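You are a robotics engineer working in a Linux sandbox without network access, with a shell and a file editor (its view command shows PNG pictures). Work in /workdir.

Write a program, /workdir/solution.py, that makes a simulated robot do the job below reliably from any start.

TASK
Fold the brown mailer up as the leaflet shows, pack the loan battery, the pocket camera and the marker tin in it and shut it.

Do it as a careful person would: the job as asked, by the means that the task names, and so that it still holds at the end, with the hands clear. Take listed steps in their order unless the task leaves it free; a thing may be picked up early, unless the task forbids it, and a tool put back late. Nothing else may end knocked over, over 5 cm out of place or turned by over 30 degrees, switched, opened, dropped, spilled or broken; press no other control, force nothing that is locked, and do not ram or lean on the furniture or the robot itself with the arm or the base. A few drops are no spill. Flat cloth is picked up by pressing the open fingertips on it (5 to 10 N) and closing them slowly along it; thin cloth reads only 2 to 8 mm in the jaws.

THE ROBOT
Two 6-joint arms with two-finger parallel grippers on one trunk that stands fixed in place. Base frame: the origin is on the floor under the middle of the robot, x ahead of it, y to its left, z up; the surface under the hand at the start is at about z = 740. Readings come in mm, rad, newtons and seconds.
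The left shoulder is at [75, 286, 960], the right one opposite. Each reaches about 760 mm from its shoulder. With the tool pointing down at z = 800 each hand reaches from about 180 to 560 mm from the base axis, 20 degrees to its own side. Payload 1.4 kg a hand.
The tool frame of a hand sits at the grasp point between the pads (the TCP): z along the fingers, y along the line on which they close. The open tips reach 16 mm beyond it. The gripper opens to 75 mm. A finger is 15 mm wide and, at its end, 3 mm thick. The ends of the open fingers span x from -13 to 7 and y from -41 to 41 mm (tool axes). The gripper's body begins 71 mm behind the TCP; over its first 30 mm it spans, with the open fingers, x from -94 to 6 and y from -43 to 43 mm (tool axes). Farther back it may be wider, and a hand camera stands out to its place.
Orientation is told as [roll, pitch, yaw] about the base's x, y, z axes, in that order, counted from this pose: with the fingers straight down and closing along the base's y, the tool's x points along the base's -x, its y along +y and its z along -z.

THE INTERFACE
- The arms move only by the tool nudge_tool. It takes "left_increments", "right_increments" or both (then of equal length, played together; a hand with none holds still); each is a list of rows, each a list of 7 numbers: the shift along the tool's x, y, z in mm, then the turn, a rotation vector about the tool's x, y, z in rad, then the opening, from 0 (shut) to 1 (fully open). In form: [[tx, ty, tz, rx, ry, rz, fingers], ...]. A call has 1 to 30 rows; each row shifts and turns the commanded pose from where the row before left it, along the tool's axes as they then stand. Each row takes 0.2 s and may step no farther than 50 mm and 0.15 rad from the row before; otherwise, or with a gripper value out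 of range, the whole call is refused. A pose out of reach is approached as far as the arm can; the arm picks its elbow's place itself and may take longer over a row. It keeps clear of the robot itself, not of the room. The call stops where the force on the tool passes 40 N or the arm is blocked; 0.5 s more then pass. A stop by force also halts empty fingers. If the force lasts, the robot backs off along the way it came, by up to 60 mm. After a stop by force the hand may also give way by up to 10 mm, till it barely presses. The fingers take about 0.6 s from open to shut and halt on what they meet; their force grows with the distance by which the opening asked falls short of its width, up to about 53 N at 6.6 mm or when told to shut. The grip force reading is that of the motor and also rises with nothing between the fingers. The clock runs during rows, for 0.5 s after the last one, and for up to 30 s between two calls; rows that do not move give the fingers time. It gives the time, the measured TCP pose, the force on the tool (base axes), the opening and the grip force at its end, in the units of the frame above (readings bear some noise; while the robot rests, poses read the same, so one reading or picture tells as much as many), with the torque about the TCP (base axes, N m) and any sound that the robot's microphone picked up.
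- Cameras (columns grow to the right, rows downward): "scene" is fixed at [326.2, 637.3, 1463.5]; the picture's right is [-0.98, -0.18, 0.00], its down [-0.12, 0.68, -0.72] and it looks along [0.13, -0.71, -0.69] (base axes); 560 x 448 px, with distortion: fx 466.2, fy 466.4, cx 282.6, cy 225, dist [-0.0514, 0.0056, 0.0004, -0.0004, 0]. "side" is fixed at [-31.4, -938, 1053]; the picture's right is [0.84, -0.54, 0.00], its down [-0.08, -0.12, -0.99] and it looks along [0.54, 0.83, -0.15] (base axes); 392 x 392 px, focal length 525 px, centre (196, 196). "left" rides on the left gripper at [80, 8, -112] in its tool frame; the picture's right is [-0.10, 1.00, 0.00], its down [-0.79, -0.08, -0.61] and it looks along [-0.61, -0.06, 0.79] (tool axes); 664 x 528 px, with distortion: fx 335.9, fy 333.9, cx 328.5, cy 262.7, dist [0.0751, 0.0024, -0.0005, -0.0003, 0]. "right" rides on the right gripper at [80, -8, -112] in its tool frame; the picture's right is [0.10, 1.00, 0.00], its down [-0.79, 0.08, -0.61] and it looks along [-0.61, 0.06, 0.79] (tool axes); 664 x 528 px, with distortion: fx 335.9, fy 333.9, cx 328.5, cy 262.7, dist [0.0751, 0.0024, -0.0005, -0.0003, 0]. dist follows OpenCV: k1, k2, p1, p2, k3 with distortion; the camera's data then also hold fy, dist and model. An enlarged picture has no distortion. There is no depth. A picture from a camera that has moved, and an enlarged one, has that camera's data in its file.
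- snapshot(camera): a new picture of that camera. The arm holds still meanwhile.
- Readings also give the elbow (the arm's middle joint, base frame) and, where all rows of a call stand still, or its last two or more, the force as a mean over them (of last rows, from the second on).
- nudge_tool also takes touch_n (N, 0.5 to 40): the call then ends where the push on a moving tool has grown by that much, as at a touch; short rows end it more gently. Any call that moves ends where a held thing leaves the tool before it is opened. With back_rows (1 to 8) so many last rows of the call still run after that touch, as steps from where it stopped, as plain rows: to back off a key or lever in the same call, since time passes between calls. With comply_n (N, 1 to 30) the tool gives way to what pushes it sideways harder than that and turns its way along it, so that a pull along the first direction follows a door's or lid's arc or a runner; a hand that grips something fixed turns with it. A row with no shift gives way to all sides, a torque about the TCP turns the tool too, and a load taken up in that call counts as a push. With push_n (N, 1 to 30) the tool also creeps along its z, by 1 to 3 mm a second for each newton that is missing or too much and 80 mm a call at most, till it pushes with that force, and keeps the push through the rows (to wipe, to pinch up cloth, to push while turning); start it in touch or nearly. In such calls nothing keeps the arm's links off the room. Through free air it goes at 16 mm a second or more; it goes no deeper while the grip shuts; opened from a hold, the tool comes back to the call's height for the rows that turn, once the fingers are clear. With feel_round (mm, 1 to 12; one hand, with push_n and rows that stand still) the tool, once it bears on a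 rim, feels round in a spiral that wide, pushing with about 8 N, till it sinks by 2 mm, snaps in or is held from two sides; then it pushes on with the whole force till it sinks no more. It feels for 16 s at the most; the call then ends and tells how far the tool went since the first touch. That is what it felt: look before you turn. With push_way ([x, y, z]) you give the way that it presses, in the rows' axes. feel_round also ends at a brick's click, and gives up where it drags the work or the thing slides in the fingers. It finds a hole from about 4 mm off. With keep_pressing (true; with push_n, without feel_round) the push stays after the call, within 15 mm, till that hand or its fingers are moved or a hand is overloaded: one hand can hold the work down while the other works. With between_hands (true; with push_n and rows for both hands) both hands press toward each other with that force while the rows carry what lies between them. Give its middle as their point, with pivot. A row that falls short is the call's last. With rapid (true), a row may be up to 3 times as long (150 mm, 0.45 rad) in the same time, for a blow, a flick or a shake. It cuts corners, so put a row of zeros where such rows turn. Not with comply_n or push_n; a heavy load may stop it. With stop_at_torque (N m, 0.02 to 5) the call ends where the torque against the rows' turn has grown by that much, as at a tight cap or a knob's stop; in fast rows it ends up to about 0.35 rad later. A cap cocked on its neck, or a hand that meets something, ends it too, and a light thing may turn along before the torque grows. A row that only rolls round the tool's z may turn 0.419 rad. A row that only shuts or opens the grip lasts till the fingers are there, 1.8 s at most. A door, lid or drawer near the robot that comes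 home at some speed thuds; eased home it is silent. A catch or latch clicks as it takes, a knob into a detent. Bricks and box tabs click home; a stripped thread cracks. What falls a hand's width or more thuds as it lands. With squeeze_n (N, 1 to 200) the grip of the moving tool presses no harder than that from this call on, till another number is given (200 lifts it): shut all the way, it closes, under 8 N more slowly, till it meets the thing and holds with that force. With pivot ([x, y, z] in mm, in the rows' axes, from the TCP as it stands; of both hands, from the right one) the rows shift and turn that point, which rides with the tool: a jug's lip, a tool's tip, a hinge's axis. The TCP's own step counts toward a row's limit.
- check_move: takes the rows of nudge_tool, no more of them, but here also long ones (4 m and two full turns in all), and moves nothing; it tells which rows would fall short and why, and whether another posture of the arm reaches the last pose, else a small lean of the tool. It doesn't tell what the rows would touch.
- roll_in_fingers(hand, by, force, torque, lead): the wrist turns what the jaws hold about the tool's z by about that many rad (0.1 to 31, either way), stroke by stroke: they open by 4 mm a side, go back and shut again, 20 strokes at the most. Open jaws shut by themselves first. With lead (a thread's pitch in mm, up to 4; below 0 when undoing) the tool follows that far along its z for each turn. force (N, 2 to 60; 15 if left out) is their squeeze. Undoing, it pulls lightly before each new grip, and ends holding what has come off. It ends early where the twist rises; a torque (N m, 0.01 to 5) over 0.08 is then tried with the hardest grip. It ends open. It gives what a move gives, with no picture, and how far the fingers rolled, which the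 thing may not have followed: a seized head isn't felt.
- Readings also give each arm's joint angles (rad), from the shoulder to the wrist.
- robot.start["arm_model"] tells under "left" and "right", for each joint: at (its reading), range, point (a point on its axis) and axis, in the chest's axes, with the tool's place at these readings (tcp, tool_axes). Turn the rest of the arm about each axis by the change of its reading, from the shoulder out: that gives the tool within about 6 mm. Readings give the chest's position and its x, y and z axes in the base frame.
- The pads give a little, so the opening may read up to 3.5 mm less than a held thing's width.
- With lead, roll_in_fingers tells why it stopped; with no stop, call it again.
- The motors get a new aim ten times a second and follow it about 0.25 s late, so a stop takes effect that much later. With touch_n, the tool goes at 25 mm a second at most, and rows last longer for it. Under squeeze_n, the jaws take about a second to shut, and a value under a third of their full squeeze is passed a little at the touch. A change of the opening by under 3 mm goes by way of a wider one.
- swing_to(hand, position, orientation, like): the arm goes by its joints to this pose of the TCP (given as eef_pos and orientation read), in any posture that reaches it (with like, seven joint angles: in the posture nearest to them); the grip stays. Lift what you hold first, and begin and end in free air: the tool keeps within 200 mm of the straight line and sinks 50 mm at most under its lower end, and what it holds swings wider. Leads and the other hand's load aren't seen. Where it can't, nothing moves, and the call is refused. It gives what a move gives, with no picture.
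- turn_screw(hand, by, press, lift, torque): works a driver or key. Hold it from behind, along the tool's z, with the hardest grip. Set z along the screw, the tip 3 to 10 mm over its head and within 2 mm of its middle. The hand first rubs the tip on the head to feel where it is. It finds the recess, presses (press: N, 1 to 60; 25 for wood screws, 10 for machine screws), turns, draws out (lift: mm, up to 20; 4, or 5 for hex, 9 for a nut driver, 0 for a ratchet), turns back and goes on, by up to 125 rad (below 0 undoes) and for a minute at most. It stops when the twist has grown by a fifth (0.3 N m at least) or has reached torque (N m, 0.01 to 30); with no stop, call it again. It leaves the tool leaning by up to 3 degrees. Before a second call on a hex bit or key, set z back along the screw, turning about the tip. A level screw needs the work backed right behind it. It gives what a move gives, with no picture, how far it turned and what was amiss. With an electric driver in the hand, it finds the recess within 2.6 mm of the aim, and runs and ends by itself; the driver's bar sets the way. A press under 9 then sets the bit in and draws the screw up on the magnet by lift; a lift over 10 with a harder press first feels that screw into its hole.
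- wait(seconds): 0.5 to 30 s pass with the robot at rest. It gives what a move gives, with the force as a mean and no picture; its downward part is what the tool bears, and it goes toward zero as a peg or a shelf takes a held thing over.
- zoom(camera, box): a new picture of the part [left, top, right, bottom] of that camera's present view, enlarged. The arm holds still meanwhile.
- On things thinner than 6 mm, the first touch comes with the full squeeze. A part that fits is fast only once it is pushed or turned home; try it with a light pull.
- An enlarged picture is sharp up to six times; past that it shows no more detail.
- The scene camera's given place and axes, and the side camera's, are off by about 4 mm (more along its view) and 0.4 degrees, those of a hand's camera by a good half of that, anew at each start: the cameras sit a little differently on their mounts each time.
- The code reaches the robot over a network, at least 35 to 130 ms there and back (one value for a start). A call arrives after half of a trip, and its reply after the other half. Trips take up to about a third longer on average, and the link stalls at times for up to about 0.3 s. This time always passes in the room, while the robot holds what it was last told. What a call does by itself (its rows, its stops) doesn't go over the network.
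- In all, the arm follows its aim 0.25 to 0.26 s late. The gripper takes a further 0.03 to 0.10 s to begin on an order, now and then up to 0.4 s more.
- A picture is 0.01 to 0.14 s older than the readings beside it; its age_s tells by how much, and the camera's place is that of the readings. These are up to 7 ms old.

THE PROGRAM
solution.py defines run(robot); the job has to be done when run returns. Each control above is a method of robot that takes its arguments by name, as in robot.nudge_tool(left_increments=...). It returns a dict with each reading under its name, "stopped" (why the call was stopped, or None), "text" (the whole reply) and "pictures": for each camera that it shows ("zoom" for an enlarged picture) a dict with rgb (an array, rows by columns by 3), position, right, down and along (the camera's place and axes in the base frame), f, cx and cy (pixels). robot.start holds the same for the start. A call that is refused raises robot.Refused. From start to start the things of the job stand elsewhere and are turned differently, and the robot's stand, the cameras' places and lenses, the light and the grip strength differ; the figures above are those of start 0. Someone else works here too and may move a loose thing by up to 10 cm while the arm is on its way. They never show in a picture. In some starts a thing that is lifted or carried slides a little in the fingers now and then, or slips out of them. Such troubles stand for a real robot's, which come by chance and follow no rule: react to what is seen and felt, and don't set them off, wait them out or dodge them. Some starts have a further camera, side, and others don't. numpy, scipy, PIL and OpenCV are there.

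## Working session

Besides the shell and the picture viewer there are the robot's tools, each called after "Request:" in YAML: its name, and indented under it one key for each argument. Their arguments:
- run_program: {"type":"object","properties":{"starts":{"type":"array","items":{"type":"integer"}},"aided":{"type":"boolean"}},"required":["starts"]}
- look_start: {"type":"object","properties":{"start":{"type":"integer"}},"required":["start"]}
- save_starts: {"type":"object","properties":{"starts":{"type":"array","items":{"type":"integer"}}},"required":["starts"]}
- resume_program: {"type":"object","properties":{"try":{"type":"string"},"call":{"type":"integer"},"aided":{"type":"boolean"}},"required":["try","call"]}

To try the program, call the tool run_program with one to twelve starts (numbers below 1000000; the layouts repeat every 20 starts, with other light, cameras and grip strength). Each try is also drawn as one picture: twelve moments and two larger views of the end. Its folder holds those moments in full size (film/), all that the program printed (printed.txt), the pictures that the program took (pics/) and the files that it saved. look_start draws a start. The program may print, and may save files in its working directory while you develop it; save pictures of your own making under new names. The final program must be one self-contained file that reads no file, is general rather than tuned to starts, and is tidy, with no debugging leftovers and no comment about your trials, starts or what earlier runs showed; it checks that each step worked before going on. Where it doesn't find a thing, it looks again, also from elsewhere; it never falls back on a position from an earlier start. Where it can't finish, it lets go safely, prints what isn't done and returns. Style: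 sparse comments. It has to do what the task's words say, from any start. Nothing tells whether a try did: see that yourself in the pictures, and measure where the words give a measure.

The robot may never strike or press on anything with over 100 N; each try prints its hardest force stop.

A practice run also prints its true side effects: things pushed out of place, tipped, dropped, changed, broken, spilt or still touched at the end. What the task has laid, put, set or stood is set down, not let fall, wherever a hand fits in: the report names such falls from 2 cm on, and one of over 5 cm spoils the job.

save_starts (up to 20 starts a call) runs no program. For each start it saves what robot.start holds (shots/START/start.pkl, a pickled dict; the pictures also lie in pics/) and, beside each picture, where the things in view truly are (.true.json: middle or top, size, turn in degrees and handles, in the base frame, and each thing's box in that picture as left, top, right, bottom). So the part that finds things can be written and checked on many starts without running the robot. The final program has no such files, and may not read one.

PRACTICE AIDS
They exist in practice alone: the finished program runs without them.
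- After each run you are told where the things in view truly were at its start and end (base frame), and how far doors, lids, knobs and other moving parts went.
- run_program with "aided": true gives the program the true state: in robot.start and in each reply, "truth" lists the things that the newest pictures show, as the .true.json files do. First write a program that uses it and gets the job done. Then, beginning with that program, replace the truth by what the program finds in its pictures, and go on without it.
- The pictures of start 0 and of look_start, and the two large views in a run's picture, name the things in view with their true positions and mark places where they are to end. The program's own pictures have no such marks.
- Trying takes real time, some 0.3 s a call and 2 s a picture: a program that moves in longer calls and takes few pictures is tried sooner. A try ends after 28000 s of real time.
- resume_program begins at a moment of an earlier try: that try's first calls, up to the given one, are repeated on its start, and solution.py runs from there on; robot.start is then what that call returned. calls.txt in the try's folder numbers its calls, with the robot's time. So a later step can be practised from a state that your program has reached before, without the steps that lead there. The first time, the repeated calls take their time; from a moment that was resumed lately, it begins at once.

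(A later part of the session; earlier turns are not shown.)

```bash
cd /workdir/dev && cat i_fold.py j_shut.py
```

```text
# ---------------------------------------------------------------- folding

LID_ATTITUDE = (78, 76, -90)
FRONT_ATTITUDE = (45, 38, 45)
EAR_KEYS = {'front': ((-18, 70, 42, -30), (60, 70, 52, -80), (110, 75, 57, -90), (148, 80, 60, -90)),
            'back': ((-18, 95, 48, -90), (45, 75, 50, -90), (100, 58, 57, -90), (148, 50, 58, -90))}
ROLL_FROM_RAISED = ((35, 15, 55), (50, 25, 48), (65, 32, 42), (80, 40, 35), (90, 50, 25), (90, 60, 10))
ROLL_FROM_FLAT = ((25, 0, 62), (37, 0, 56), (50, 0, 50), (65, 2, 43), (80, 5, 36), (90, 15, 30), (90, 30, 25), (90, 45, 18),
                  (90, 60, 10))


def rolled(angles, s):
    return angles['top' + MARK[s]] + angles['inner' + MARK[s]]


def hold_flap(bench, s):
    bench.hold(s, (135, 0), (55, 42, -45), 45)


def catch_flap(bench, s):
    """Pushes on a side flap's edge and carries it up by friction, till the crease of the wall top gives."""
    def at(angle, radius):
        out, up = way(angle)
        return bench.tip(s, (95.7 + radius * out, 22, radius * up), (0, 0, 0))

    def press(angle, along, lift=0.0):
        out, up = way(angle)
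        return bench.push(s, -along * out - lift * up, 0, lift * out - along * up)
    bench.bring(s, at(0, 114), 0.0, 12)
    bench.go(s, -2 * UP, (at(0, 108.5), press(0, 4.2, -2)), step=12)
    bench.go(s, *[(at(a, r + 1), press(a, 2, 0.3)) for a, r in ((5, 106), (10, 105), (15, 104), (22, 102), (30, 98), (40, 92))], step=3)
    bench.go(s, (at(25, 112), FREE), at(25, 135), step=10)
    bench.angles['top' + MARK[s]] = 15


def lift_flap(bench, s, *holder):
    def act():
        bench.hold(-s, *holder)
        catch_flap(bench, s)
    bench.ensure('lift a side flap', lambda a: rolled(a, s) > 12, act, {'top' + MARK[s]: (0, 50)}, 8)


def prop_up(bench, s):
    """One hand tilts the blank by its raised flap, so that the other can slip its fingers under the lid."""
    pinch = bench.tip(s, (174, 0, 27), (90, 45, -90))

    def tilted(angle, lift):
        return shifted(about(apply(pinch, TIP), bench.place[:3, 0] * np.radians(angle)) @ pinch, lift * UP)
    bench.bring(s, pinch @ pose(p=[0, 0, -35]), 0.8, 10)
    bench.go(s, pinch, step=12)
    bench.pinch(s, 50)
    bench.bring(-s, bench.tip(-s, (150, 150, 32), LID_ATTITUDE), 0.0, 25, 60)
    bench.go(s, tilted(22, 50), step=6, turn=0.04)
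    show(bench, 'lifted')
    bench.go(-s, bench.tip(-s, (55, 155, 32), LID_ATTITUDE), step=12)
    bench.go(s, tilted(10, 12), step=6, turn=0.04)
    bench.go(s, 0.7, tilted(10, 12) @ pose(p=[0, 0, -45]), step=12)
    show(bench, 'propped')


def under_lid(bench, s, crease, angle, force=0.0):
    """The pose and push with which the fingers turn the lid, and all up to the crease, about that crease."""
    if crease == 'front':
        return bench.behind(s, 'lid', {crease: angle}, (55, 155), LID_ATTITUDE, force, 'front')
    T, push = bench.behind(s, 'lid', {crease: angle}, (55, np.interp(angle, (60, 110), (158, 136))), LID_ATTITUDE, force)
    return shifted(T, max(0, TABLE + 32 - apply(T, TIP)[2]) * UP), push


def bend_by_lid(bench, s, crease, start, most, end, force, seconds):
    bench.go(s, *[under_lid(bench, s, crease, a, force) for a in range(start, most + 1, 4)], step=13)
    show(bench, crease + ' over')
    bench.rig.wait(seconds)
    bench.go(s, *[under_lid(bench, s, crease, a) for a in np.linspace(most - 8, end, 10)], step=16)


def start_creases(bench, s):
    """Gives the front and the back crease a first bend, so that the walls stand off the table."""
    lift_flap(bench, -s, (10, 22), (85, 50, -90))
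    prop_up(bench, -s)
    if bench.angles['front'] < 15:
        bench.hold(-s, (-10, -80), (65, 30, -15))
        bend_by_lid(bench, s, 'front', 18, 82, 15, 0.5, 4)
        bench.angles['front'] = 33
    bench.hold(-s, (-10, 30), (80, 25, -45), 50)
    bend_by_lid(bench, s, 'back', 35, 75, 25, 0.5, 2)
    bench.angles.update({'back': 35, 'wing' + MARK[s]: 19})
    bench.shift(s, 100, 0, 0)
    bench.shift(-s, 0, -15, 40)


def raise_back(bench, s):
    hold_flap(bench, -s)
    start = int(bench.angles['back'])
    first = under_lid(bench, s, 'back', max(18, start - 12))[0]
    bench.bring(s, shifted(first, bench.push(s, 100, 0, 0)), 0.0, 20, 60)
    bench.go(s, first)
    bend_by_lid(bench, s, 'back', start, 160, 72, 0.9, 25)
    bench.angles['back'] = 88
    bench.shift(s, 120, 0, 0)


def swing(bench, s, panel, spot, keys, force=0.0, step=8):
    """Follows a panel round its crease with the shut fingers. Keys are (angle, heading, lean, twist)."""
    keys = np.array(keys, float)
    ways = np.vstack([np.linspace(a, b, int(np.ceil(abs(b - a).max() / 8)) + 1)[1:] for a, b in zip(keys, keys[1:])])
    bench.go(s, *[bench.behind(s, panel, {**bench.angles, panel: angle}, spot, attitude, force) for angle, *attitude in ways], step=step)


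def raise_front(bench, s, u=-55):
    """Takes the front wall up by its edge, then over by its face."""
    hold_flap(bench, -s)
    start = min(bench.angles['front'], 62)
    points = apply(inv(bench.place) @ bench.tip(s, (u, 0, 0), FRONT_ATTITUDE), FINGERS)
    rise = min(17.0, 51.7 * way(start)[1] - 6)
    ahead = points[abs(points[:, 2] - rise) < 2, 1].max()

    def at(angle, radius, press=0.0, lift=0.0):
        out, up = way(angle)
        return (bench.tip(s, (u, -51 - radius * out - ahead, radius * up - rise), FRONT_ATTITUDE),
                bench.push(s, 0, press * out + lift * up, lift * out - press * up))
    bench.bring(s, at(start - 2, 68)[0], 0.0, 20)
    bench.go(s, at(start, 51.7, 1.2, 0.2), *[at(a, 51.7, 0.8, 1.2) for a in np.arange(start + 8, 71, 8)], step=6)
    swing(bench, s, 'front', (u, -103 + rise), ((70, *FRONT_ATTITUDE), (160, *FRONT_ATTITUDE)), 1.6)
    show(bench, 'front over')
    bench.rig.wait(25)
    swing(bench, s, 'front', (u, -92), ((160, *FRONT_ATTITUDE), (70, *FRONT_ATTITUDE)), 0, 14)
    bench.angles['front'] = 88


def bend_wing(bench, s, goal):
    """Pinches a wing and turns it to an angle, from where it springs part of the way back."""
    name, lid = 'wing' + MARK[s], panel_frames(bench.angles)['lid']
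    start = bench.angles[name]

    def at(angle, radius=13):
        out, up = way(angle)
        return bench.tip(s, apply(lid, [87.4 + radius * out, 150, CARD / 2 + radius * up]), (90 - angle, 66, 0), (-2, 0, 15.6))
    bench.bring(s, at(start, 58), 0.7, 10)
    bench.go(s, at(start), step=15)
    bench.pinch(s)
    bench.go(s, *[at(a) for a in np.linspace(start, goal, 8)])
    end = bench.angles[name] = start + 0.6 * (goal - start)
    bench.go(s, at(end), 0.25, at(end, 62))


def fold_ear(bench, s, wall):
    hold_flap(bench, -s)
    panel, keys = wall + ' ear' + MARK[s], EAR_KEYS[wall]
    spot = (127, 66 if wall == 'back' else -66)
    first = bench.behind(s, panel, {**bench.angles, panel: keys[0][0]}, spot, keys[0][1:])[0]
    bench.bring(s, shifted(first, bench.push(s, 45, 0, 8)), 0.0, 20, 70)
    bench.go(s, first, step=12)
    swing(bench, s, panel, spot, keys, 0.4)
    show(bench, panel + ' over')
    bench.rig.wait(8)
    swing(bench, s, panel, spot, (keys[3], keys[2], (80, *keys[2][1:])))
    bench.angles[panel] = 85
    bench.shift(s, 55, 0, 25)


def square_wall(bench, s, wall):
    """Pushes the front or the back wall upright."""
    hold_flap(bench, -s)
    panel, spot, attitude = ('front', (55, -92), FRONT_ATTITUDE) if wall == 'front' else ('lid', (55, 125), LID_ATTITUDE)
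    first = bench.behind(s, panel, {wall: min(66, bench.angles[wall] - 12)}, spot, attitude)[0]
    aside = shifted(first, bench.push(s, 120, 0, 0) if wall == 'back' else 45 * UP)
    bench.bring(s, aside, 0.0, 0, 90)
    bench.go(s, first)
    bench.go(s, *[bench.behind(s, panel, {wall: a}, spot, attitude, f) for a, f in ((80, 0.4), (88, 1.0), (94, 1.6))], step=4)
    show(bench, wall + ' pushed')
    bench.rig.wait(4)
    bench.go(s, (first, FREE), aside, step=15)
    bench.angles[wall] = 86


def on_side(outer, turned, radius, off=0.0):
    """A point at some distance along the inner wall and off its outer face, and that face's normal."""
    F = panel_frames({'outer+': outer, 'top+': min(turned, 90), 'inner+': max(turned - 90, 0)})['inner+']
    return apply(F, [152.6 + radius, -8, CARD / 2 - off]), -F[:3, 2]


def astride(outward):
    return 0, 35, 0, outward


BASE_HOLD = ((42, -3), (60, 35, 5))


def raise_side(bench, s):
    """Pinches the inner wall and pulls the outer wall up by it."""
    def at(outer, turned):
        return bench.tip(s, on_side(outer, turned, 32)[0], astride(90 - outer - turned))
    if bench.angles['outer' + MARK[s]] < 10:
        lift_flap(bench, s, *BASE_HOLD)
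    bench.hold(-s, *BASE_HOLD)
    start = max(0, bench.angles['outer' + MARK[s]] - 5)
    bench.bring(s, at(start, 45 - start * 0.4) @ pose(p=[0, 0, -35]), 0.7, 10)
    bench.go(s, at(start, 45 - start * 0.4), step=12)
    bench.pinch(s)
    bench.go(s, *[at(a, 45 - a * 0.4) for a in np.linspace(start, 90, 10)], step=8)
    show(bench, 'raised')
    bench.go(s, at(70, 15), at(55, 20), step=10)
    bench.go(s, 0.5, at(55, 20) @ pose(p=[0, 0, -45]))
    bench.angles['outer' + MARK[s]] = 40


def rolling(bench, s, outer, turned, outward, spare=None, force=1.2):
    point, normal = on_side(outer, turned, 36, 1.5 if spare else 3.5)
    width = 0 if spare is None else max(0, (96.5 + spare - point[0]) / way(outward)[0])
    return (bench.tip(s, point, astride(outward), (0, width / 2 + 1.2, 15.6)), width / 75,
            bench.push(s, *(-force * normal - [0.4, 0, 0])))


def roll_side(bench, s, keys):
    """The leading finger rolls the inner wall over, the other comes down outside; the jaws shut and draw the tab home."""
    rig, hand = bench.rig, HAND[s]
    bench.go(s, *[rolling(bench, s, *k) for k in keys], step=7)
    show(bench, 'over')
    bench.go(s, rolling(bench, s, 90, 62, 8, 16), step=7)
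    bench.go(s, *[rolling(bench, s, 90, *k, 1.8) for k in ((75, 8, 16), (90, 8, 15), (105, 7, 14), (120, 6, 12), (133, 5, 9),
                                                           (146, 3, 6), (158, 2, 4))], step=6)
    show(bench, 'down', hand)
    shut, clicks = bench.tip(s, (93.5, -5, 19), astride(0)), rig.clicks
    rig.play({hand: rig.line(hand, (shut, 0.12, FREE), step=3) + [(shut, 0.0, FREE)] * 8}, squeeze_n=50)
    for pull in (0, 6, 10):
        if rig.width(hand) > 8:
            rig.play({hand: [(shut, 0.0, pull * UP)] * 8})
    show(bench, 'shut %.1f %s' % (rig.width(hand), bench.reached(s)), hand)
    rig.play({hand: [(shut, 0.0, -f * UP) for f in (0, 0, 0, 4, 8, 11, 14, 16, 18, 18)]}, squeeze_n=8)
    show(bench, 'drawn %.1f %s' % (rig.width(hand), bench.reached(s)), hand)
    bench.go(s, (bench.tip(s, (93.5, -5, bench.reached(s)[2]), astride(0)), FREE), 0.25)
    bench.shift(s, 0, -12, 60)
    home = rig.clicks > clicks
    bench.angles.update({'outer' + MARK[s]: 90 if home else 75, 'top' + MARK[s]: 90, 'inner' + MARK[s]: 90 if home else 20})


def clamp(bench, s, v=-18, height=32, lean=46, press=8):
    """Holds the box by a finished side wall."""
    if bench.holds.get(s) != height:
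        bench.bring(s, bench.tip(s, (93.5, v, height), (0, lean, 0)), 0.35, 72 - height)
        bench.rig.grasp(HAND[s], 25)
        bench.go(s, -press * UP)
        bench.holds[s] = height


def unclamp(bench, s):
    if s in bench.holds:
        bench.go(s, FREE, 0.3)
        bench.shift(s, 0, -12, 60)


def roll_raised_side(bench, s):
    bench.bring(s, shifted(rolling(bench, s, *ROLL_FROM_RAISED[0])[0], bench.push(s, 25, 0, -3)), 0.0, 25, 60)
    roll_side(bench, s, ROLL_FROM_RAISED)


def first_side(bench, s):
    outer = 'outer' + MARK[s]
    bench.ensure('raise the first side wall', lambda a: a[outer] > 28, lambda: raise_side(bench, s), side_ranges(s, 70, 60))
    bench.hold(-s, *BASE_HOLD)
    roll_raised_side(bench, s)


def second_side(bench, s):
    """The other hand tilts the box by its finished wall, so that the fingers get under the flat flap."""
    clamp(bench, -s, -5, 16, 35, 16)
    if bench.angles['outer' + MARK[s]] > 35:
        return roll_raised_side(bench, s)
    flat, first = bench.rig[HAND[-s]].target, rolling(bench, s, 16, 0, 66)[0]
    bench.bring(s, shifted(first, bench.push(s, 50, 0, 0)), 0.0, 20, 80)
    bench.go(-s, FREE, about(apply(bench.place, [-96.5 * s, 0, 0]), -s * bench.place[:3, 1] * np.radians(13)) @ flat, turn=0.04)
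    show(bench, 'tilted')
    bench.go(s, first, step=12)
    bench.go(-s, flat, -16 * UP, turn=0.04)
    show(bench, 'under')
    roll_side(bench, s, ROLL_FROM_FLAT)


def side_ranges(s, outer, turned):
    return {'outer' + MARK[s]: (0, outer), 'top' + MARK[s]: (0, turned)}


def fold_back(bench, s):
    wing = 'wing' + MARK[s]
    bench.ensure('start the front and back creases', lambda a: a['front'] > 14 and a['back'] > 22, lambda: start_creases(bench, s),
                 {'front': (0, 60), 'back': (0, 70), wing: (0, 50), 'top' + MARK[-s]: (0, 50)})
    bench.ensure('raise the back wall', lambda a: a['back'] > 78, lambda: raise_back(bench, s), {'back': (20, 110), wing: (0, 50)})
    bench.ensure('straighten the wing', lambda a: a[wing] < 9, lambda: bend_wing(bench, s, -14), {wing: (-25, 50)}, 2, False)


def fold_front_and_ears(bench, s):
    bench.ensure('raise the front wall', lambda a: a['front'] > 78, lambda: raise_front(bench, s), {'front': (0, 115)})
    for side in (s, -s):
        for wall in ('front', 'back'):
            ear = wall + ' ear' + MARK[side]
            bench.ensure(f'fold the {HAND[side]} {wall} ear', lambda a: a[ear] > 70, lambda: fold_ear(bench, side, wall),
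                         {wall: (65, 105), ear: (0, 120)})
        if side == s:
            hold_flap(bench, s)
            bench.shift(-s, 40, 0, 50)
    for wall in ('front', 'back'):
        bench.ensure(f'square the {wall} wall', lambda a: a[wall] > 85, lambda: square_wall(bench, -s, wall), {wall: (65, 105)}, 2, False)
    bench.shift(s, 15, -15, 70)
    bench.inspect()


def fold_sides(bench, s):
    for side, act in ((-s, first_side), (s, second_side)):
        bench.ensure(f'lock the {HAND[side]} side wall', lambda a: rolled(a, side) > 165 and a['outer' + MARK[side]] > 82,
                     lambda: act(bench, side), side_ranges(side, 95, 180), 4)
        names = [name + MARK[side] for name in ('outer', 'top', 'inner', 'front ear', 'back ear')]
        bench.angles.update(dict.fromkeys(names, 90.0))
        bench.locked += names
        if side == -s:
            bench.shift(s, 25, -8, 50)
            bench.shift(s, 65, -4, 30)
    unclamp(bench, -s)


# ---------------------------------------------------------------- shutting

def fold_tuck(bench, s):
    """Pinches the tuck flap by its corner and turns it forward."""
    def at(angle):
        F = bench.place @ panel_frames({**bench.angles, 'lid': bench.angles['lid'] - 0.12 * (angle - start), 'tuck': angle})['tuck']
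        R = F[:3, :3] @ tool_axes([-s * 0.94, -0.34, 0], [0, -1, 0])
        return pose(R, apply(F, [s * 62, 220, CARD / 2]) - R @ TIP)
    start = bench.angles['tuck']
    clamp(bench, -s)
    bench.bring(s, at(start) @ pose(p=[0, 0, -45]), 0.7, 0)
    bench.go(s, at(start), step=15)
    bench.pinch(s)
    bench.go(s, *[at(a) for a in np.linspace(start, 90, 10)])
    show(bench, 'tuck over')
    bench.rig.wait(8)
    bench.go(s, *[at(a) for a in range(90, 49, -10)])
    bench.go(s, 0.2, at(50) @ pose(p=[0, 0, -60]))
    bench.angles['tuck'] = 48


def fold_wing(bench, s):
    """The leading finger takes the wing round, the other passes behind the lid, and the jaws press the fold."""
    rig, hand, name = bench.rig, HAND[s], 'wing' + MARK[s]
    clamp(bench, -s)
    bench.ensure('start a wing', lambda a: a[name] > 22, lambda: bend_wing(bench, s, 70), {name: (-20, 70)})
    lid = panel_frames(bench.angles)['lid']

    def at(angle, radius, off, force=0.0, open_to=None):
        out, up = way(angle)
        point = apply(lid, [87.4 + radius * out + off * up, 143, radius * up - off * out])
        width = 0 if open_to is None else radius * up - off * out + open_to
        return (bench.tip(s, point, (90, 66, 0), (-2, width / 2 + 1.2, 15.6)), width / 75,
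                bench.push(s, *(force * lid[:3, :3] @ [-up, 0, out])))
    bench.bring(s, shifted(at(0, 65, 6)[0], bench.push(s, 0, -15, 0)), 0.0, 0, 90)
    bench.go(s, at(0, 60, 8), at(5, 33, 6), step=15)
    bench.go(s, *[at(a, 30, 2, 0.9) for a in (25, 40, 55)], step=7)
    bench.go(s, *[at(a, 29, 2, 1.3, 14) for a in (70, 85, 100, 115, 130)], step=6)
    shut = bench.tip(s, apply(lid, [62, 143, 4]), (90, 66, 0), (-2, 0, 15.6))
    rig.play({hand: rig.line(hand, at(140, 30, 2, 1.0, 9), (shut, 0.1, FREE), step=4) + [(shut, 0.0, FREE)] * 5}, squeeze_n=12)
    show(bench, 'wing shut %.1f' % rig.width(hand))
    bench.go(s, at(130, 30, 2, 0, 10), at(105, 36, 3, 0, 10), at(80, 40, 6, 0, 10), step=8)
    bench.shift(s, 45, 0, 15)
    bench.angles[name] = 94


def on_tuck(bench, s, lid, tuck, force, drag=0.0):
    angles = {**bench.angles, 'back': 90, 'lid': lid, 'tuck': tuck}
    T, push = bench.behind(s, 'tuck', angles, (12, 229), (45, np.interp(lid + tuck, (60, 170), (20, 56)), 45), force)
    return T, push + drag * (bench.place @ panel_frames(angles)['tuck'])[:3, 1]


def on_lid(bench, s, lid, force, drag=0.0):
    angles = {**bench.angles, 'back': 91, 'lid': lid}
    attitude = (np.interp(lid, (10, 50), (103, 88)), np.interp(lid, (10, 20, 80), (63, 60, 45)), -90)
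    T, push = bench.behind(s, 'lid', angles, (10, 186), attitude, force)
    return T, push + drag * (bench.place @ panel_frames(angles)['lid'])[:3, 1]


def shut_lid(bench, s):
    """One hand steers the tuck flap in behind the front wall while the other lowers the lid."""
    rig = bench.rig
    bench.bring(s, on_tuck(bench, s, -4, 35, 0)[0], 0.0, 20, 225)
    bench.go(s, *[on_tuck(bench, s, *k) for k in ((-4, 50, 0.6), (0, 65, 1.6), (6, 76, 2), (14, 82, 2.2), (22, 86, 2.3), (18, 98, 2.6),
                                                  (13, 110, 2.9), (10, 121, 3.1, 0.4), (8, 130, 3.2, 0.7))], step=5)
    bench.angles.update(lid=8, tuck=130)
    show(bench, 'tuck over')
    bench.bring(-s, shifted(on_lid(bench, -s, 8, 0)[0], bench.push(-s, 0, 22, 3)), 0.0, 25, 180)
    bench.go(-s, on_lid(bench, -s, 8, 0), on_lid(bench, -s, 8, 1), step=8)
    for keys in (((11, 125), (14, 120), (18, 116), (22, 114), (26, 113), (30, 112)), ((34, 112), (38, 112), (42, 112), (46, 112), (50, 112), (55, 111)),
                 ((60, 110), (64, 110), (68, 109), (71, 108), (74, 106))):
        rig.play({HAND[s]: rig.line(HAND[s], *[on_tuck(bench, s, a, t, np.interp(t, (110, 130), (1.8, 3))) for a, t in keys], step=20),
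                  HAND[-s]: rig.line(HAND[-s], *[on_lid(bench, -s, a, 1.4, 0.3) for a, _ in keys], step=20)})
        bench.angles.update(lid=keys[-1][0], tuck=keys[-1][1])
        show(bench, 'lid %d' % keys[-1][0])
    bench.shift(s, 20, -30, 25)
    bench.go(-s, *[on_lid(bench, -s, a, f) for a, f in ((80, 2), (86, 3), (90, 6), (91, 8))], step=3)
    bench.angles.update(lid=90, tuck=90)
    show(bench, 'pressed')
    rig.wait(28)
    bench.shift(-s, 0, 0, 40)


def shut(bench, s):
    for side in (s, -s):
        name = 'wing' + MARK[side]
        bench.ensure(f'fold the {HAND[side]} wing', lambda a: a[name] > 88, lambda: fold_wing(bench, side), {name: (0, 125)})
        if side == s:
            unclamp(bench, -s)
            bench.inspect()
    bench.ensure('fold the tuck flap', lambda a: a['tuck'] > 35, lambda: fold_tuck(bench, -s), {'lid': (-15, 20), 'tuck': (0, 80)})
    unclamp(bench, s)
    bench.inspect()
    bench.ensure('shut the lid', lambda a: a['back'] + a['lid'] > 174, lambda: shut_lid(bench, -s), {'lid': (0, 95), 'tuck': (30, 120)}, 1)
```

```bash
cd /workdir/dev && cat devtools.py build.py x9.py mont.py pr.py off.py; ls; ls ../runs | tail -30
```

```text
import pickle, time, os, copy, glob
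np.set_printoptions(precision=1,suppress=True,linewidth=200)
DRY=False; SHOW=True; HELP=True
_print=print
def print(*a,**k):
    if '/runs/' not in os.getcwd(): return _print(*a,**k)
    with open('notes.txt','a') as o: _print(*a,file=o)
    if str(a[0]).startswith(('END','FAILED')): _print(*a)
class Spy:
    """dev wrapper: counts calls, logs pictures and replies"""
    def __init__(s,robot,n=0):
        s.r=robot; s.start=robot.start; s.Refused=robot.Refused; s.n=n; s.tag=''; s.truth={}; s.note(robot.start); s.k=0; s.t=0
    def note(s,r):
        for t in r.get('truth') or []: s.truth[t['name']]=dict(t,n=s.n)
    def __getattr__(s,k):
        def f(**a):
            r=getattr(s.r,k)(**a); s.n+=1; s.note(r); s.t=r.get('time',s.t)
            with open('calls.pk','ab') as o: pickle.dump((s.n,k,a,{x:y for x,y in r.items() if x not in('pictures','truth')}),o)
            for c,p in r.get('pictures',{}).items():
                p=dict(p,rgb=cv2.imencode('.jpg',p['rgb'],[cv2.IMWRITE_JPEG_QUALITY,97,cv2.IMWRITE_JPEG_SAMPLING_FACTOR,cv2.IMWRITE_JPEG_SAMPLING_FACTOR_444])[1])
                with open('log.pk','ab') as o: pickle.dump(dict(cam=a.get('camera',c),pic=p,tag=f'{s.n} {s.tag}',truth=r.get('truth'),n=s.n),o)
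                s.k+=1
            if r.get('heard'): print('   HEARD',s.n,r['heard'])
            for l in r.get('text','').split('\n'):
                if 'out of reach' in l: print('   SHORT',s.n,l[:200])
            return r
        return f
SPY=[None]
def note(*a):
    if not DRY: print('  ',SPY[0].n if SPY[0] else '',*a)
_look=Rig.look
def look(self,*a):
    v=_look(self,*a); v.n=self.robot.n; v.camera=a[0]
    with open('views.pk','ab') as o: pickle.dump((v.n,v.place,self.gains[a[0]]),o)
    return v
Rig.look=look
def freeze(o):
    if type(o).__name__ in ('Arm','Table'): return ('@',type(o).__name__,freeze(o.__dict__))
    if type(o).__name__ in ('Rig','Spy'): return ('@@',)
    if isinstance(o,dict): return {k:freeze(v) for k,v in o.items() if k!='pictures'}
    if isinstance(o,(list,tuple)): return type(o)(freeze(v) for v in o)
    return o
def thaw(o,rig):
    if isinstance(o,tuple) and len(o) and isinstance(o[0],str) and o[0]=='@':
        c=globals()[o[1]]; x=c.__new__(c); x.__dict__.update(thaw(o[2],rig)); return x
    if isinstance(o,tuple) and len(o) and isinstance(o[0],str) and o[0]=='@@': return rig
    if isinstance(o,dict): return {k:thaw(v,rig) for k,v in o.items()}
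    if isinstance(o,(list,tuple)): return type(o)(thaw(v,rig) for v in o)
    return o
def rundir(r):
    r=str(r).split('s'); return sorted(glob.glob(f'/workdir/runs/{int(r[0]):03d}_start'+(r[1] if r[1:] else '*')))[0]
def save(b,name=''):
    if DRY: return
    rig=b.rig; pickle.dump((rig.robot.n,freeze(rig.__dict__),freeze({k:v for k,v in b.__dict__.items() if k!='rig'}),rig.robot.truth),open(f'ck_{rig.robot.n}.pkl','wb'))
    if name: print('CK',name,rig.robot.n,'t',rig.reply['time'])
def resume(robot,run,call):
    n,d,more,*truth=pickle.load(open(f'{rundir(run)}/ck_{call}.pkl','rb')); rig=Rig.__new__(Rig); rig.__dict__.update(thaw(d,rig)); rig.robot=SPY[0]=Spy(robot,n)
    if truth: rig.robot.truth=truth[0]
    b=Bench(rig,None); b.__dict__.update(thaw(more,rig)); return b
TN={'base':'','front':'front wall','back':'back wall','lid':'lid','tuck':'tuck flap'}
for _m,_s in(('+','right'),('-','left')):
    for _a,_b in (('front ear','front ear'),('back ear','back ear'),('outer','outer wall'),('top','wall top'),('inner','inner wall'),('wing','lid wing')): TN[_a+_m]=_s+' '+_b
TITEM={'battery':'loan battery','camera':'pocket camera','tin':'marker tin'}
def tangles(spy,age=10**6):
    return {k:spy.truth['brown mailer '+n]['now'] for k,n in TN.items() if n and 'brown mailer '+n in spy.truth and spy.truth['brown mailer '+n]['n']>=spy.n-age}
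def tplace(spy,name='brown mailer'):
    t=spy.truth[name]; return planar(*t['centre'][:2],np.radians(t['yaw']))
def short(k): return k.replace('front ear','fe').replace('back ear','be').replace('outer','o').replace('inner','i').replace('top','t').replace('wing','w').replace('front','F').replace('back','B')
LAST={}
def changed(a):
    s=' '.join(f'{short(k)}={v:.0f}' for k,v in a.items() if abs(v-LAST.get(k,0))>1.5)
    LAST.update({k:v for k,v in a.items() if abs(v-LAST.get(k,0))>1.5}); return s
def show(b,tag,cam='scene'):
    if DRY or not SHOW: return
    rig=b.rig; spy=rig.robot; spy.tag=str(tag)
    if cam=='scene': rig.look('scene',apply(b.place,[0,30,40]),230)
    else: rig.look(cam)
    spy.tag=''; t=spy.truth.get('brown mailer'); pos=''
    if t and t['n']==spy.n and hasattr(b,'off'):
        d=difference(inv(b.place)@b.off@tplace(spy)); pos=f"| {d[0]:.0f},{d[1]:.0f},{np.degrees(d[5]):.0f} tilt {t['tilt']}"
    print(f"   {spy.n} {tag}: ",changed(tangles(spy,0)),pos)
_track=track
def track(views,place,angles,ranges,locked):
    spy=SPY[0]; t0=time.process_time(); p,a,e=_track(views,place,angles,ranges,locked); b=BENCH[0]
    with open('tracks.pk','ab') as o: pickle.dump(dict(ns=[v.n for v in views],place=place,angles=angles,ranges=ranges,locked=list(locked),off=getattr(b,'off',None),truth=dict(spy.truth)),o)
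    if 'brown mailer' not in spy.truth or not hasattr(b,'off'):
        print(f'  {spy.n} SEE',changed(a),np.r_[p[:2,3],np.degrees(yaw_of(p))]); return p,a,e
    T=b.off@tplace(spy); d=difference(inv(T)@p); ta=tangles(spy,len(views)); m=difference(inv(place)@T)
    def merged(x): return {k:(v+x.get('inner'+k[3:],0) if k[:3]=='top' else v) for k,v in x.items() if k[:5]!='inner' and k not in locked}
    err={k:merged(a)[k]-v for k,v in merged({k:v for k,v in tangles(spy).items()}).items() if k in ta}
    bad=np.hypot(*d[:2])>4 or abs(d[5])>.035 or any(abs(x)>7 for x in err.values())
    print(f'  {spy.n} SEE',changed(ta),f'| moved {m[0]:.0f},{m[1]:.0f},{np.degrees(m[5]):.0f} | err {d[0]:.1f},{d[1]:.1f},{np.degrees(d[5]):.1f}',' '.join(f'{short(k)}:{x:+.0f}' for k,x in err.items() if abs(x)>2.5),f'{time.process_time()-t0:.1f}s t={spy.t:.0f}','TRACKBAD' if bad else '')
    if bad and HELP: return T,{**a,**{k:v for k,v in ta.items() if k not in locked}},e
    return p,a,e
BENCH=[None]
_init=Bench.__init__
def init(self,*a): _init(self,*a); BENCH[0]=self
Bench.__init__=init
_inspect=Bench.inspect
def inspect(self,*a,**k):
    if DRY:
        for s in HAND:
            if s not in self.holds: self.watch(s)
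        return
    _inspect(self,*a,**k); save(self)
Bench.inspect=inspect
def anchor(b):
    if 'brown mailer' in SPY[0].truth: b.off=b.place@inv(tplace(SPY[0])); note('off',difference(b.off)*[1,1,1,57,57,57])
def fresh(robot):
    SPY[0]=Spy(robot); return SPY[0]

def tthing(name):
    spy=SPY[0]; b=BENCH[0]
    if TITEM[name] not in spy.truth: return None
    T=tplace(spy,TITEM[name])@(planar(0,0,-np.pi/2,0)@pose(p=[-9,0,0]) if name=='camera' else np.eye(4))
    return getattr(b,'off',np.eye(4))@T
_find=find_thing
def find_thing(view,name):
    f=_find(view,name); T=tthing(name); spy=SPY[0]
    if T is None:
        if f is not None: print('  ',view.n,'FOUND',name,f[0][:2,3],round(f[1],2))
        return f
    uv=view.project(T[:3,3]); inview=(uv>25).all() and (uv<np.array(view.rgb.shape[1::-1])-25).all()
    if f is None:
        if inview: print('  ',view.n,'MISSED',name,view.camera,uv)
    else:
        d=difference(inv(T)@f[0]); a=np.degrees(d[5]); a={'tin':0,'battery':(a+90)%180-90,'camera':a}[name]
        print('  ',view.n,'FOUND',name,view.camera,d[:2],round(a),round(f[1],2),'ITEMBAD' if np.hypot(*d[:2])>6 or abs(a)>8 else '')
    return f
def guarded(f):
    import traceback
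    try: f()
    except (Unfinished,Mishap) as e: print('FAILED',type(e).__name__,e,''.join(traceback.format_exc().split('\n')[-9::2]))
    print('END t',SPY[0].t,'calls',SPY[0].n,'cpu',round(time.process_time()))
import sys,glob
parts=sorted(glob.glob('/workdir/dev/[a-k]_*.py'))
src=''.join(open(p).read() for p in parts)
open('/workdir/dev/lib.py','w').write(src)
if len(sys.argv)>1:
    if sys.argv[1]=='final': open('/workdir/solution.py','w').write(src)
    else: open('/workdir/solution.py','w').write(src+'\n'+open('/workdir/dev/devtools.py').read()+'\n'+open('/workdir/dev/'+sys.argv[1]).read())
def run(robot):
    def job():
        spy=fresh(robot); rig=Rig(spy); b=Bench(rig,survey(rig)); anchor(b)
        s,second=prepare(b); b.lead,b.second=s,second; save(b,'prepared'); show(b,'prepared')
    guarded(job)
"""python3 mont.py RUN[,RUN..] 'calls or tag' cols width"""
import sys,pickle,cv2,glob,numpy as np
def mont(ims,cols,w,path='/workdir/pics/m.png',labels=None):
    out=[]
    for i,im in enumerate(ims):
        h=int(w*.8); s=min(w/im.shape[1],h/im.shape[0]); r=cv2.resize(im,None,fx=s,fy=s,interpolation=cv2.INTER_AREA if s<1 else cv2.INTER_CUBIC)
        o=np.zeros((h,w,3),'u1'); o[:r.shape[0],:r.shape[1]]=r[:h,:w]
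        cv2.putText(o,str(labels[i] if labels else i),(4,16),0,.5,(255,0,0),2); out.append(o)
    while len(out)%cols: out.append(np.zeros_like(out[0]))
    cv2.imwrite(path,np.vstack([np.hstack(out[i:i+cols]) for i in range(0,len(out),cols)])[:,:,::-1])
def stream(p):
    out=[]
    with open(p,'rb') as f:
        while True:
            try: out.append(pickle.load(f))
            except EOFError: return out
def rundirs(r):
    r=str(r).split('s'); return sorted(glob.glob(f'/workdir/runs/{int(r[0]):03d}_start'+(r[1] if r[1:] else '*')),key=lambda d:int(d.split('start')[1]))
def logs(r): return stream(rundirs(r)[0]+'/log.pk')
if __name__=='__main__':
    ims=[]; lab=[]; args=sys.argv[1:]; opt=[]
    while args[-1].isdigit(): opt.insert(0,int(args.pop()))
    for a in args:
        rs,q=a.split(':')
        rs=[d.split('/')[-1].replace('_start','s') for x in rs.split(',') for d in rundirs(x)]
        for r in rs:
            for l in logs(r):
                if (q[0].isdigit() and any(int(x.split('-')[0])<=l['n']<=int(x.split('-')[-1]) for x in q.split(','))) or (not q[0].isdigit() and q in l['tag']):
                    ims.append(cv2.imdecode(l['pic']['rgb'],1)); lab.append(f"{r}:{l['tag']}")
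    cols=opt[0] if opt else 4
    mont(ims,cols,(opt[1] if len(opt)>1 else 1400)//cols,labels=lab); print(len(ims))
exec(open('/workdir/dev/off.py').read())
r=sys.argv[1]; a,b=map(int,sys.argv[2:4])
for n,k,args,rep in calls(r):
    if a<=n<=b and 'time' in rep and k not in('snapshot','zoom'):
        print(n,k[:5],{x[0]:len(y) for x,y in args.items() if 'incr' in x},*[f"{h[0]}: {np.array(rep[h+'_eef_pos']).round()} F{np.array(rep[h+'_contact_force']).round()} w{rep[h+'_grip_width']}" for h in HANDS],(rep['stopped'] or '')[:60])
import sys; sys.path.insert(0,'/workdir/dev')
exec(open('/workdir/dev/lib.py').read()); exec(open('/workdir/dev/devtools.py').read())
from mont import mont, stream, logs
class Fake:
    start={}; Refused=Exception
def calls(r): return stream(rundir(r)+'/calls.pk')
def views_of(r):
    meta={n:(p,g) for n,p,g in stream(rundir(r)+'/views.pk')}; L={l['n']:l for l in stream(rundir(r)+'/log.pk')}
    def get(n):
        l=L[n]; v=View(dict(l['pic'],rgb=cv2.imdecode(l['pic']['rgb'],1)),*meta[n]); v.camera=l['cam']; v.n=n; v.truth=l['truth']; return v
    get.all=L; return get
exec(open('/workdir/dev/geo.py').read())
__pycache__
a_kin.py
att.py
b_model.py
build.py
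c1.py
c2.py
c2b.py
c3.py
c4.py
c5.py
c_vision.py
d_rig.py
devtools.py
dry.py
e1.py
e_setup.py
f_track.py
fit_004_start1.pkl
fit_004_start16.pkl
g_bench.py
geo.py
h_items.py
i_fold.py
it1.py
it2.py
j_shut.py
k_job.py
kin0.py
lag.py
lag2.py
lag3.py
lag4.py
lag5.py
lib.py
low.npy
mont.py
off.py
old
pr.py
q.py
rho.py
rig0.py
s1.py
s2.py
s3.py
s4.py
sets.pkl
t1.py
t2.py
t3.py
t4.py
t5.py
t6.py
x1.py
x10.py
x2.py
x3.py
x4.py
x5.py
x6.py
x7.py
x8.py
x9.py
038_start7
039_start7
040_start7
041_start7
042_start7
043_start7
044_start7
045_start7
046_start7
047_start7
048_start7
049_start7
050_start7
051_start7
052_start7
053_start7
054_start0
054_start11
054_start13
054_start15
054_start18
054_start19
054_start2
054_start3
054_start4
054_start5
054_start6
054_start9
055_start18
055_start2
```

```bash
cd /workdir/dev && cat it2.py geo.py; cp d_rig.py g_bench.py h_items.py k_job.py e_setup.py f_track.py old/ 2>/dev/null; time python3 it2.py 54 2 2>&1 | tail -40
```

```text
exec(open('/workdir/dev/off.py').read().replace("exec(open('/workdir/dev/lib.py').read())","exec(open('/workdir/dev/lib.py').read().replace('best[1] > 0.72','best[1] > 0.2'))"))
from mont import rundirs
R=[];ims=[];lab=[];t0=time.process_time()
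for d in rundirs(sys.argv[1]):
    r=d.split('/')[-1].replace('_start','s'); G=views_of(r); truth={}; L=G.all
    import re
    txt=open(d+'/'+('notes.txt' if os.path.exists(d+'/notes.txt') else 'printed.txt')).read()
    offs=[(int(a),np.array(b.split(),float)) for a,b in re.findall(r'(\d+) off \[(.*?)\]',txt)]
    for n in sorted(L):
        for t in L[n]['truth'] or []: truth[t['name']]=dict(t,n=n)
        if n<36 or (n%int(sys.argv[2]) and n>48): continue
        o=[x for a,x in offs if a<=n]; off=nudged(o[-1]/[1,1,1,57,57,57]) if o else np.eye(4); v=G(n)
        for name in THINGS:
            f=_find(v,name); t=truth.get(TITEM[name])
            if t is None: continue
            T=off@planar(*t['centre'][:2],np.radians(t['yaw']))@(planar(0,0,-np.pi/2,0)@pose(p=[-9,0,0]) if name=='camera' else np.eye(4))
            uv=v.project(T[:3,3]+20*UP); vis=t['n']==n and (uv>25).all() and (uv<np.array(v.rgb.shape[1::-1])-25).all() and t['centre'][2]<760 and np.linalg.norm(v.place[:3,3]-T[:3,3])<2*(v.place[2,3]-TABLE) and (v.camera=='scene' or (uv[1]<200 or (uv[1]<330 and 260<uv[0]<390)))
            if f is None: e=(99,99); sc=0
            else:
                dd=difference(inv(T)@f[0]); a=np.degrees(dd[5]); e=(np.hypot(*dd[:2]),abs({'tin':0,'battery':(a+90)%180-90,'camera':a}[name])); sc=f[1]
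            dist=np.linalg.norm(v.place[:3,3]-T[:3,3]); R.append((list(THINGS).index(name),v.camera=='scene',vis,sc,*e,dist))
            good=e[0]<7+dist/100 and e[1]<12
            if (sc>.72 and not good and t['n']==n) or (sc>.72 and e[0]>40) or (vis and sc<.72 and dist<450):
                P=(f[0] if sc>.72 else T)[:3,3]+20*UP; c=v.project(P).astype(int); h=int(70*v.focal[0]/np.linalg.norm(v.place[:3,3]-P)); I=np.uint8(np.clip(v.rgb,0,255))
                if f is not None: cv2.polylines(I,[cv2.convexHull(np.int32(v.project(apply(f[0],footprint(name)+THINGS[name][2]*UP))))],1,(255,0,255),1)
                I=cv2.copyMakeBorder(I,300,300,300,300,0)[c[1]+300-h:c[1]+300+h,c[0]+300-h:c[0]+300+h]
                if I.size: ims.append(I); lab.append(f'{r[3:]}:{n} {name[0]} {sc:.2f}'+('' if good else 'X'))
R=np.array(R); np.set_printoptions(precision=2)
for i,name in enumerate(THINGS):
  for sc in (0,1):
    X=R[(R[:,0]==i)&(R[:,1]==sc)]; good=(X[:,4]<7+X[:,6]/100)&(X[:,5]<12); near=good&(X[:,6]<300)&(X[:,3]>.72)
    print(name,sc,'vis',X[:,2].sum(),'found',(good&(X[:,3]>.72)).sum(),'good scores',np.percentile(X[good,3],[5,25,50]) if good.any() else '','bad top',np.sort(X[~good,3])[-6:],'near err',np.percentile(X[near][:,4:6],[50,95],axis=0).T.tolist() if near.any() else '')
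print(len(R),time.process_time()-t0,len(ims)); mont(ims[:60],10,160,labels=lab)
from scipy.spatial import ConvexHull, cKDTree
def _hull(P,step):
    P=np.array(P,float); h=ConvexHull(P); out=[P[h.vertices]]
    for s in h.simplices:
        a,b,c=P[s]; n=int(max(np.linalg.norm(a-b),np.linalg.norm(a-c),np.linalg.norm(b-c))/step*1.5)+1
        out.append([a+(b-a)*i/n+(c-a)*j/n for i in range(n+1) for j in range(n+1-i)])
    S=np.vstack(out); _,i=np.unique(np.round(S/step),axis=0,return_index=True)
    return P,h.simplices,np.vstack([P[h.vertices],S[i]])
def _box(x,y,z): return [(a,b,c) for a in x for b in y for c in z]
def _cyl(a,b,r):
    a,b=np.array(a,float),np.array(b,float); R=tool_axes(b-a,[.3,.5,.8]); t=np.arange(10)*np.pi/5
    ring=np.c_[np.cos(t),np.sin(t),0*t]@R.T*r; return np.vstack([a+ring,b+ring])
_S=[(15.6,-6,2.4),(12,-10,3.8),(-10,-32,7.7),(-40,-62,20),(-58,-90,30),(-68,-90,30)]
FING=[_hull(_box((a[1],6),(0,a[2]),(a[0],))+_box((b[1],6),(0,b[2]),(b[0],)),st) for a,b,st in zip(_S,_S[1:],(2,4,6,8,10))]
TOOLP={'body':_hull(_box((-94,6),(-43,43),(-71,-86)),10),'body2':_hull(_box((-85,-10),(-30,30),(-86,-105)),12),'motor':_hull(_cyl((-44,0,-86),(-44,0,-200),30),12),
 'stick':_hull(_box((-20,80),(-8,8),(-115,-126)),10),'cam':_hull(_box((68,106),(-24,24),(-102,-138)),10)}
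LINKS={(3,'j5'):_hull(_cyl((30,0,-74),(92,0,-74),32),14),(3,'j4'):_hull(_cyl((0,-40,0),(0,40,0),34),14),(3,'l4'):_hull(_box((0,50),(-28,28),(-70,10)),14),
 (2,'fore'):_hull(_cyl((0,0,55),(245,0,60),38),18),(1,'upper'):_hull(_cyl((0,0,0),(0,0,280),45),22)}
def bodies(hand,T,grip):
    q,m=inverse(hand,T); F=chain(hand,q); out=[]
    for s in (1,-1):
        M=T@pose(np.diag([1.,s,1]),[0,s*37.5*grip,0])
        out+=[('finger' if i>1 else 'tip',M,h) for i,h in enumerate(FING)]
    out+=[(k,T,h) for k,h in TOOLP.items()]+[(k,F[i],h) for (i,k),h in LINKS.items()]
    return out,m
def cloud(hand,T,grip):
    b,m=bodies(hand,T,grip)
    return np.vstack([apply(M,h[2]) for _,M,h in b]),np.concatenate([[k]*len(h[2]) for k,_,h in b]),m
def panel_dist(P,outline):
    a=outline; d=np.roll(outline,-1,0)-a
    t=np.clip(((P[:,None,:2]-a)*d).sum(2)/(d*d).sum(1),0,1); e=np.linalg.norm(P[:,None,:2]-a-t[...,None]*d,axis=2).min(1)
    return np.hypot(np.where(inside(outline,P),0,e),P[:,2]-CARD/2)-CARD/2
def clear(hands,B=None,ang={},edge=None,lim=12):
    """hands: {hand:(T,grip)} -> text of near things"""
    C={h:cloud(h,*x) for h,x in hands.items()}; out={}
    for h,(P,k,m) in C.items():
        out[h[0]+':reach']=(m*100,'')
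        nt=k!='tip'; i=P[nt,2].argmin(); out[h[0]+':table']=(P[nt,2][i]-TABLE,k[nt][i])
        nu=k!='upper'; d=np.linalg.norm(np.maximum(np.abs(P[nu]-[0,0,830])-[165,430,30],0),axis=1); out[h[0]+':shelf']=(d.min(),k[nu][d.argmin()])
        if edge is not None:
            d=((edge+440+(P[:,2]-TABLE)*.45)-P[:,0])*.9; out[h[0]+':leaflet']=(d.min(),k[d.argmin()])
        if B is not None:
            near=P[:,2]<TABLE+260; Q=apply(inv(B),P[near])
            for n,F in panel_frames(ang).items():
                L=apply(inv(F),Q); ok=abs(L[:,2])<lim+2
                if ok.any(): d=panel_dist(L[ok],PANELS[n][3]); out[h[0]+':'+n]=(d.min(),k[near][ok][d.argmin()])
    if len(C)==2:
        (P,k,_),(Q,l,_)=C.values(); d,j=cKDTree(P).query(Q,distance_upper_bound=60); i=d.argmin()
        if d[i]<60: out['arms']=(d[i]-3,k[j[i]]+'/'+l[i])
    return {n:x for n,x in out.items() if x[0]<lim}
def ctext(c): return ' '.join(f'{n}={d:.0f}({k})' for n,(d,k) in c.items())
def draw(hands,B=None,ang={},eye=(-1,.6,.9),at=None,size=420,span=520,label=''):
    R=tool_axes(-np.array(eye,float),np.cross(-np.array(eye,float),UP)); at=B[:3,3]+[0,0,70] if at is None else at; faces=[]
    def add(P,col):
        n=np.cross(P[1]-P[0],P[2]-P[0]); n/=np.linalg.norm(n)+1e-9; Q=(P-at)@R
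        faces.append((Q,np.array(col)*(.55+.45*abs(n@unit([.3,.5,.8])))))
    for h,(T,g) in hands.items():
        for k,M,(P,S,_) in bodies(h,T,g)[0]:
            P=apply(M,P)
            for s in S: add(P[s],(120,120,200) if h=='left' else (200,110,110))
    polys=[]
    if B is not None:
        for n,F in panel_frames(ang).items():
            o=PANELS[n][3]; P=apply(B@F,np.c_[o,0*o[:,0]+.8]); add(P[[0,len(P)//3,2*len(P)//3]+[]],(215,175,120)); faces[-1]=((P-at)@R,faces[-1][1]); polys.append(len(faces)-1)
    im=np.full((size,size,3),(90,140,135),'u1'); zb=np.full((size,size),1e9); yy,xx=np.mgrid[:size,:size]
    for i,(Q,col) in enumerate(faces):
        uv=Q[:,:2]*size/span+size/2; lo=np.clip(uv.min(0).astype(int),0,size); hi=np.clip(uv.max(0).astype(int)+2,0,size)
        if (hi<=lo).any(): continue
        m=np.zeros((hi[1]-lo[1],hi[0]-lo[0]),'u1'); pts=np.int32(uv-lo); cv2.fillPoly(m,[pts],1)
        if i in polys: cv2.polylines(m,[pts],True,2)
        c=np.linalg.lstsq(np.c_[uv,np.ones(len(uv))],Q[:,2],rcond=None)[0]; sl=np.s_[lo[1]:hi[1],lo[0]:hi[0]]
        z=np.clip(c[0]*xx[sl]+c[1]*yy[sl]+c[2],Q[:,2].min(),Q[:,2].max())-(m==2); ok=(m>0)&(z<zb[sl]); zb[sl][ok]=z[ok]; im[sl][ok]=col; im[sl][ok&(m==2)]=(60,40,20)
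    cv2.putText(im,label,(4,14),0,.45,(255,255,0),1); return im
def sheet(ims,cols,path='/workdir/pics/m.png'):
    ims=list(ims)
    while len(ims)%cols: ims.append(np.zeros_like(ims[0]))
    cv2.imwrite(path,np.vstack([np.hstack(ims[i:i+cols]) for i in range(0,len(ims),cols)])[:,:,::-1])
battery 0 vis 35.0 found 41 good scores [0.7  0.89 0.94] bad top [0.57 0.57 0.57 0.59 0.73 0.8 ] near err [[2.715443909417279, 5.404520269659946], [0.41491204820950145, 0.9782601586095012]]
battery 1 vis 26.0 found 18 good scores [0.7  0.76 0.82] bad top [0.   0.   0.48 0.52 0.59 0.61] near err 
camera 0 vis 35.0 found 42 good scores [0.81 0.88 1.  ] bad top [0.84 0.84 0.85 0.89 0.92 0.97] near err [[2.43163715341611, 4.315521515433184], [0.9216610894454041, 6.2359449865931715]]
camera 1 vis 31.0 found 21 good scores [0.93 0.98 1.  ] bad top [0.96 0.98 0.99 0.99 0.99 1.  ] near err 
tin 0 vis 40.0 found 46 good scores [0.57 0.99 1.  ] bad top [0.   0.   0.   0.   0.28 0.54] near err [[2.427052312708331, 4.448892310169592], [0.0, 0.0]]
tin 1 vis 37.0 found 33 good scores [0.64 0.96 1.  ] bad top [0.   0.   0.   0.   0.36 0.41] near err 
651 55.644130169 31
real	0m56.284s
user	0m49.252s
sys	0m7.513s
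```

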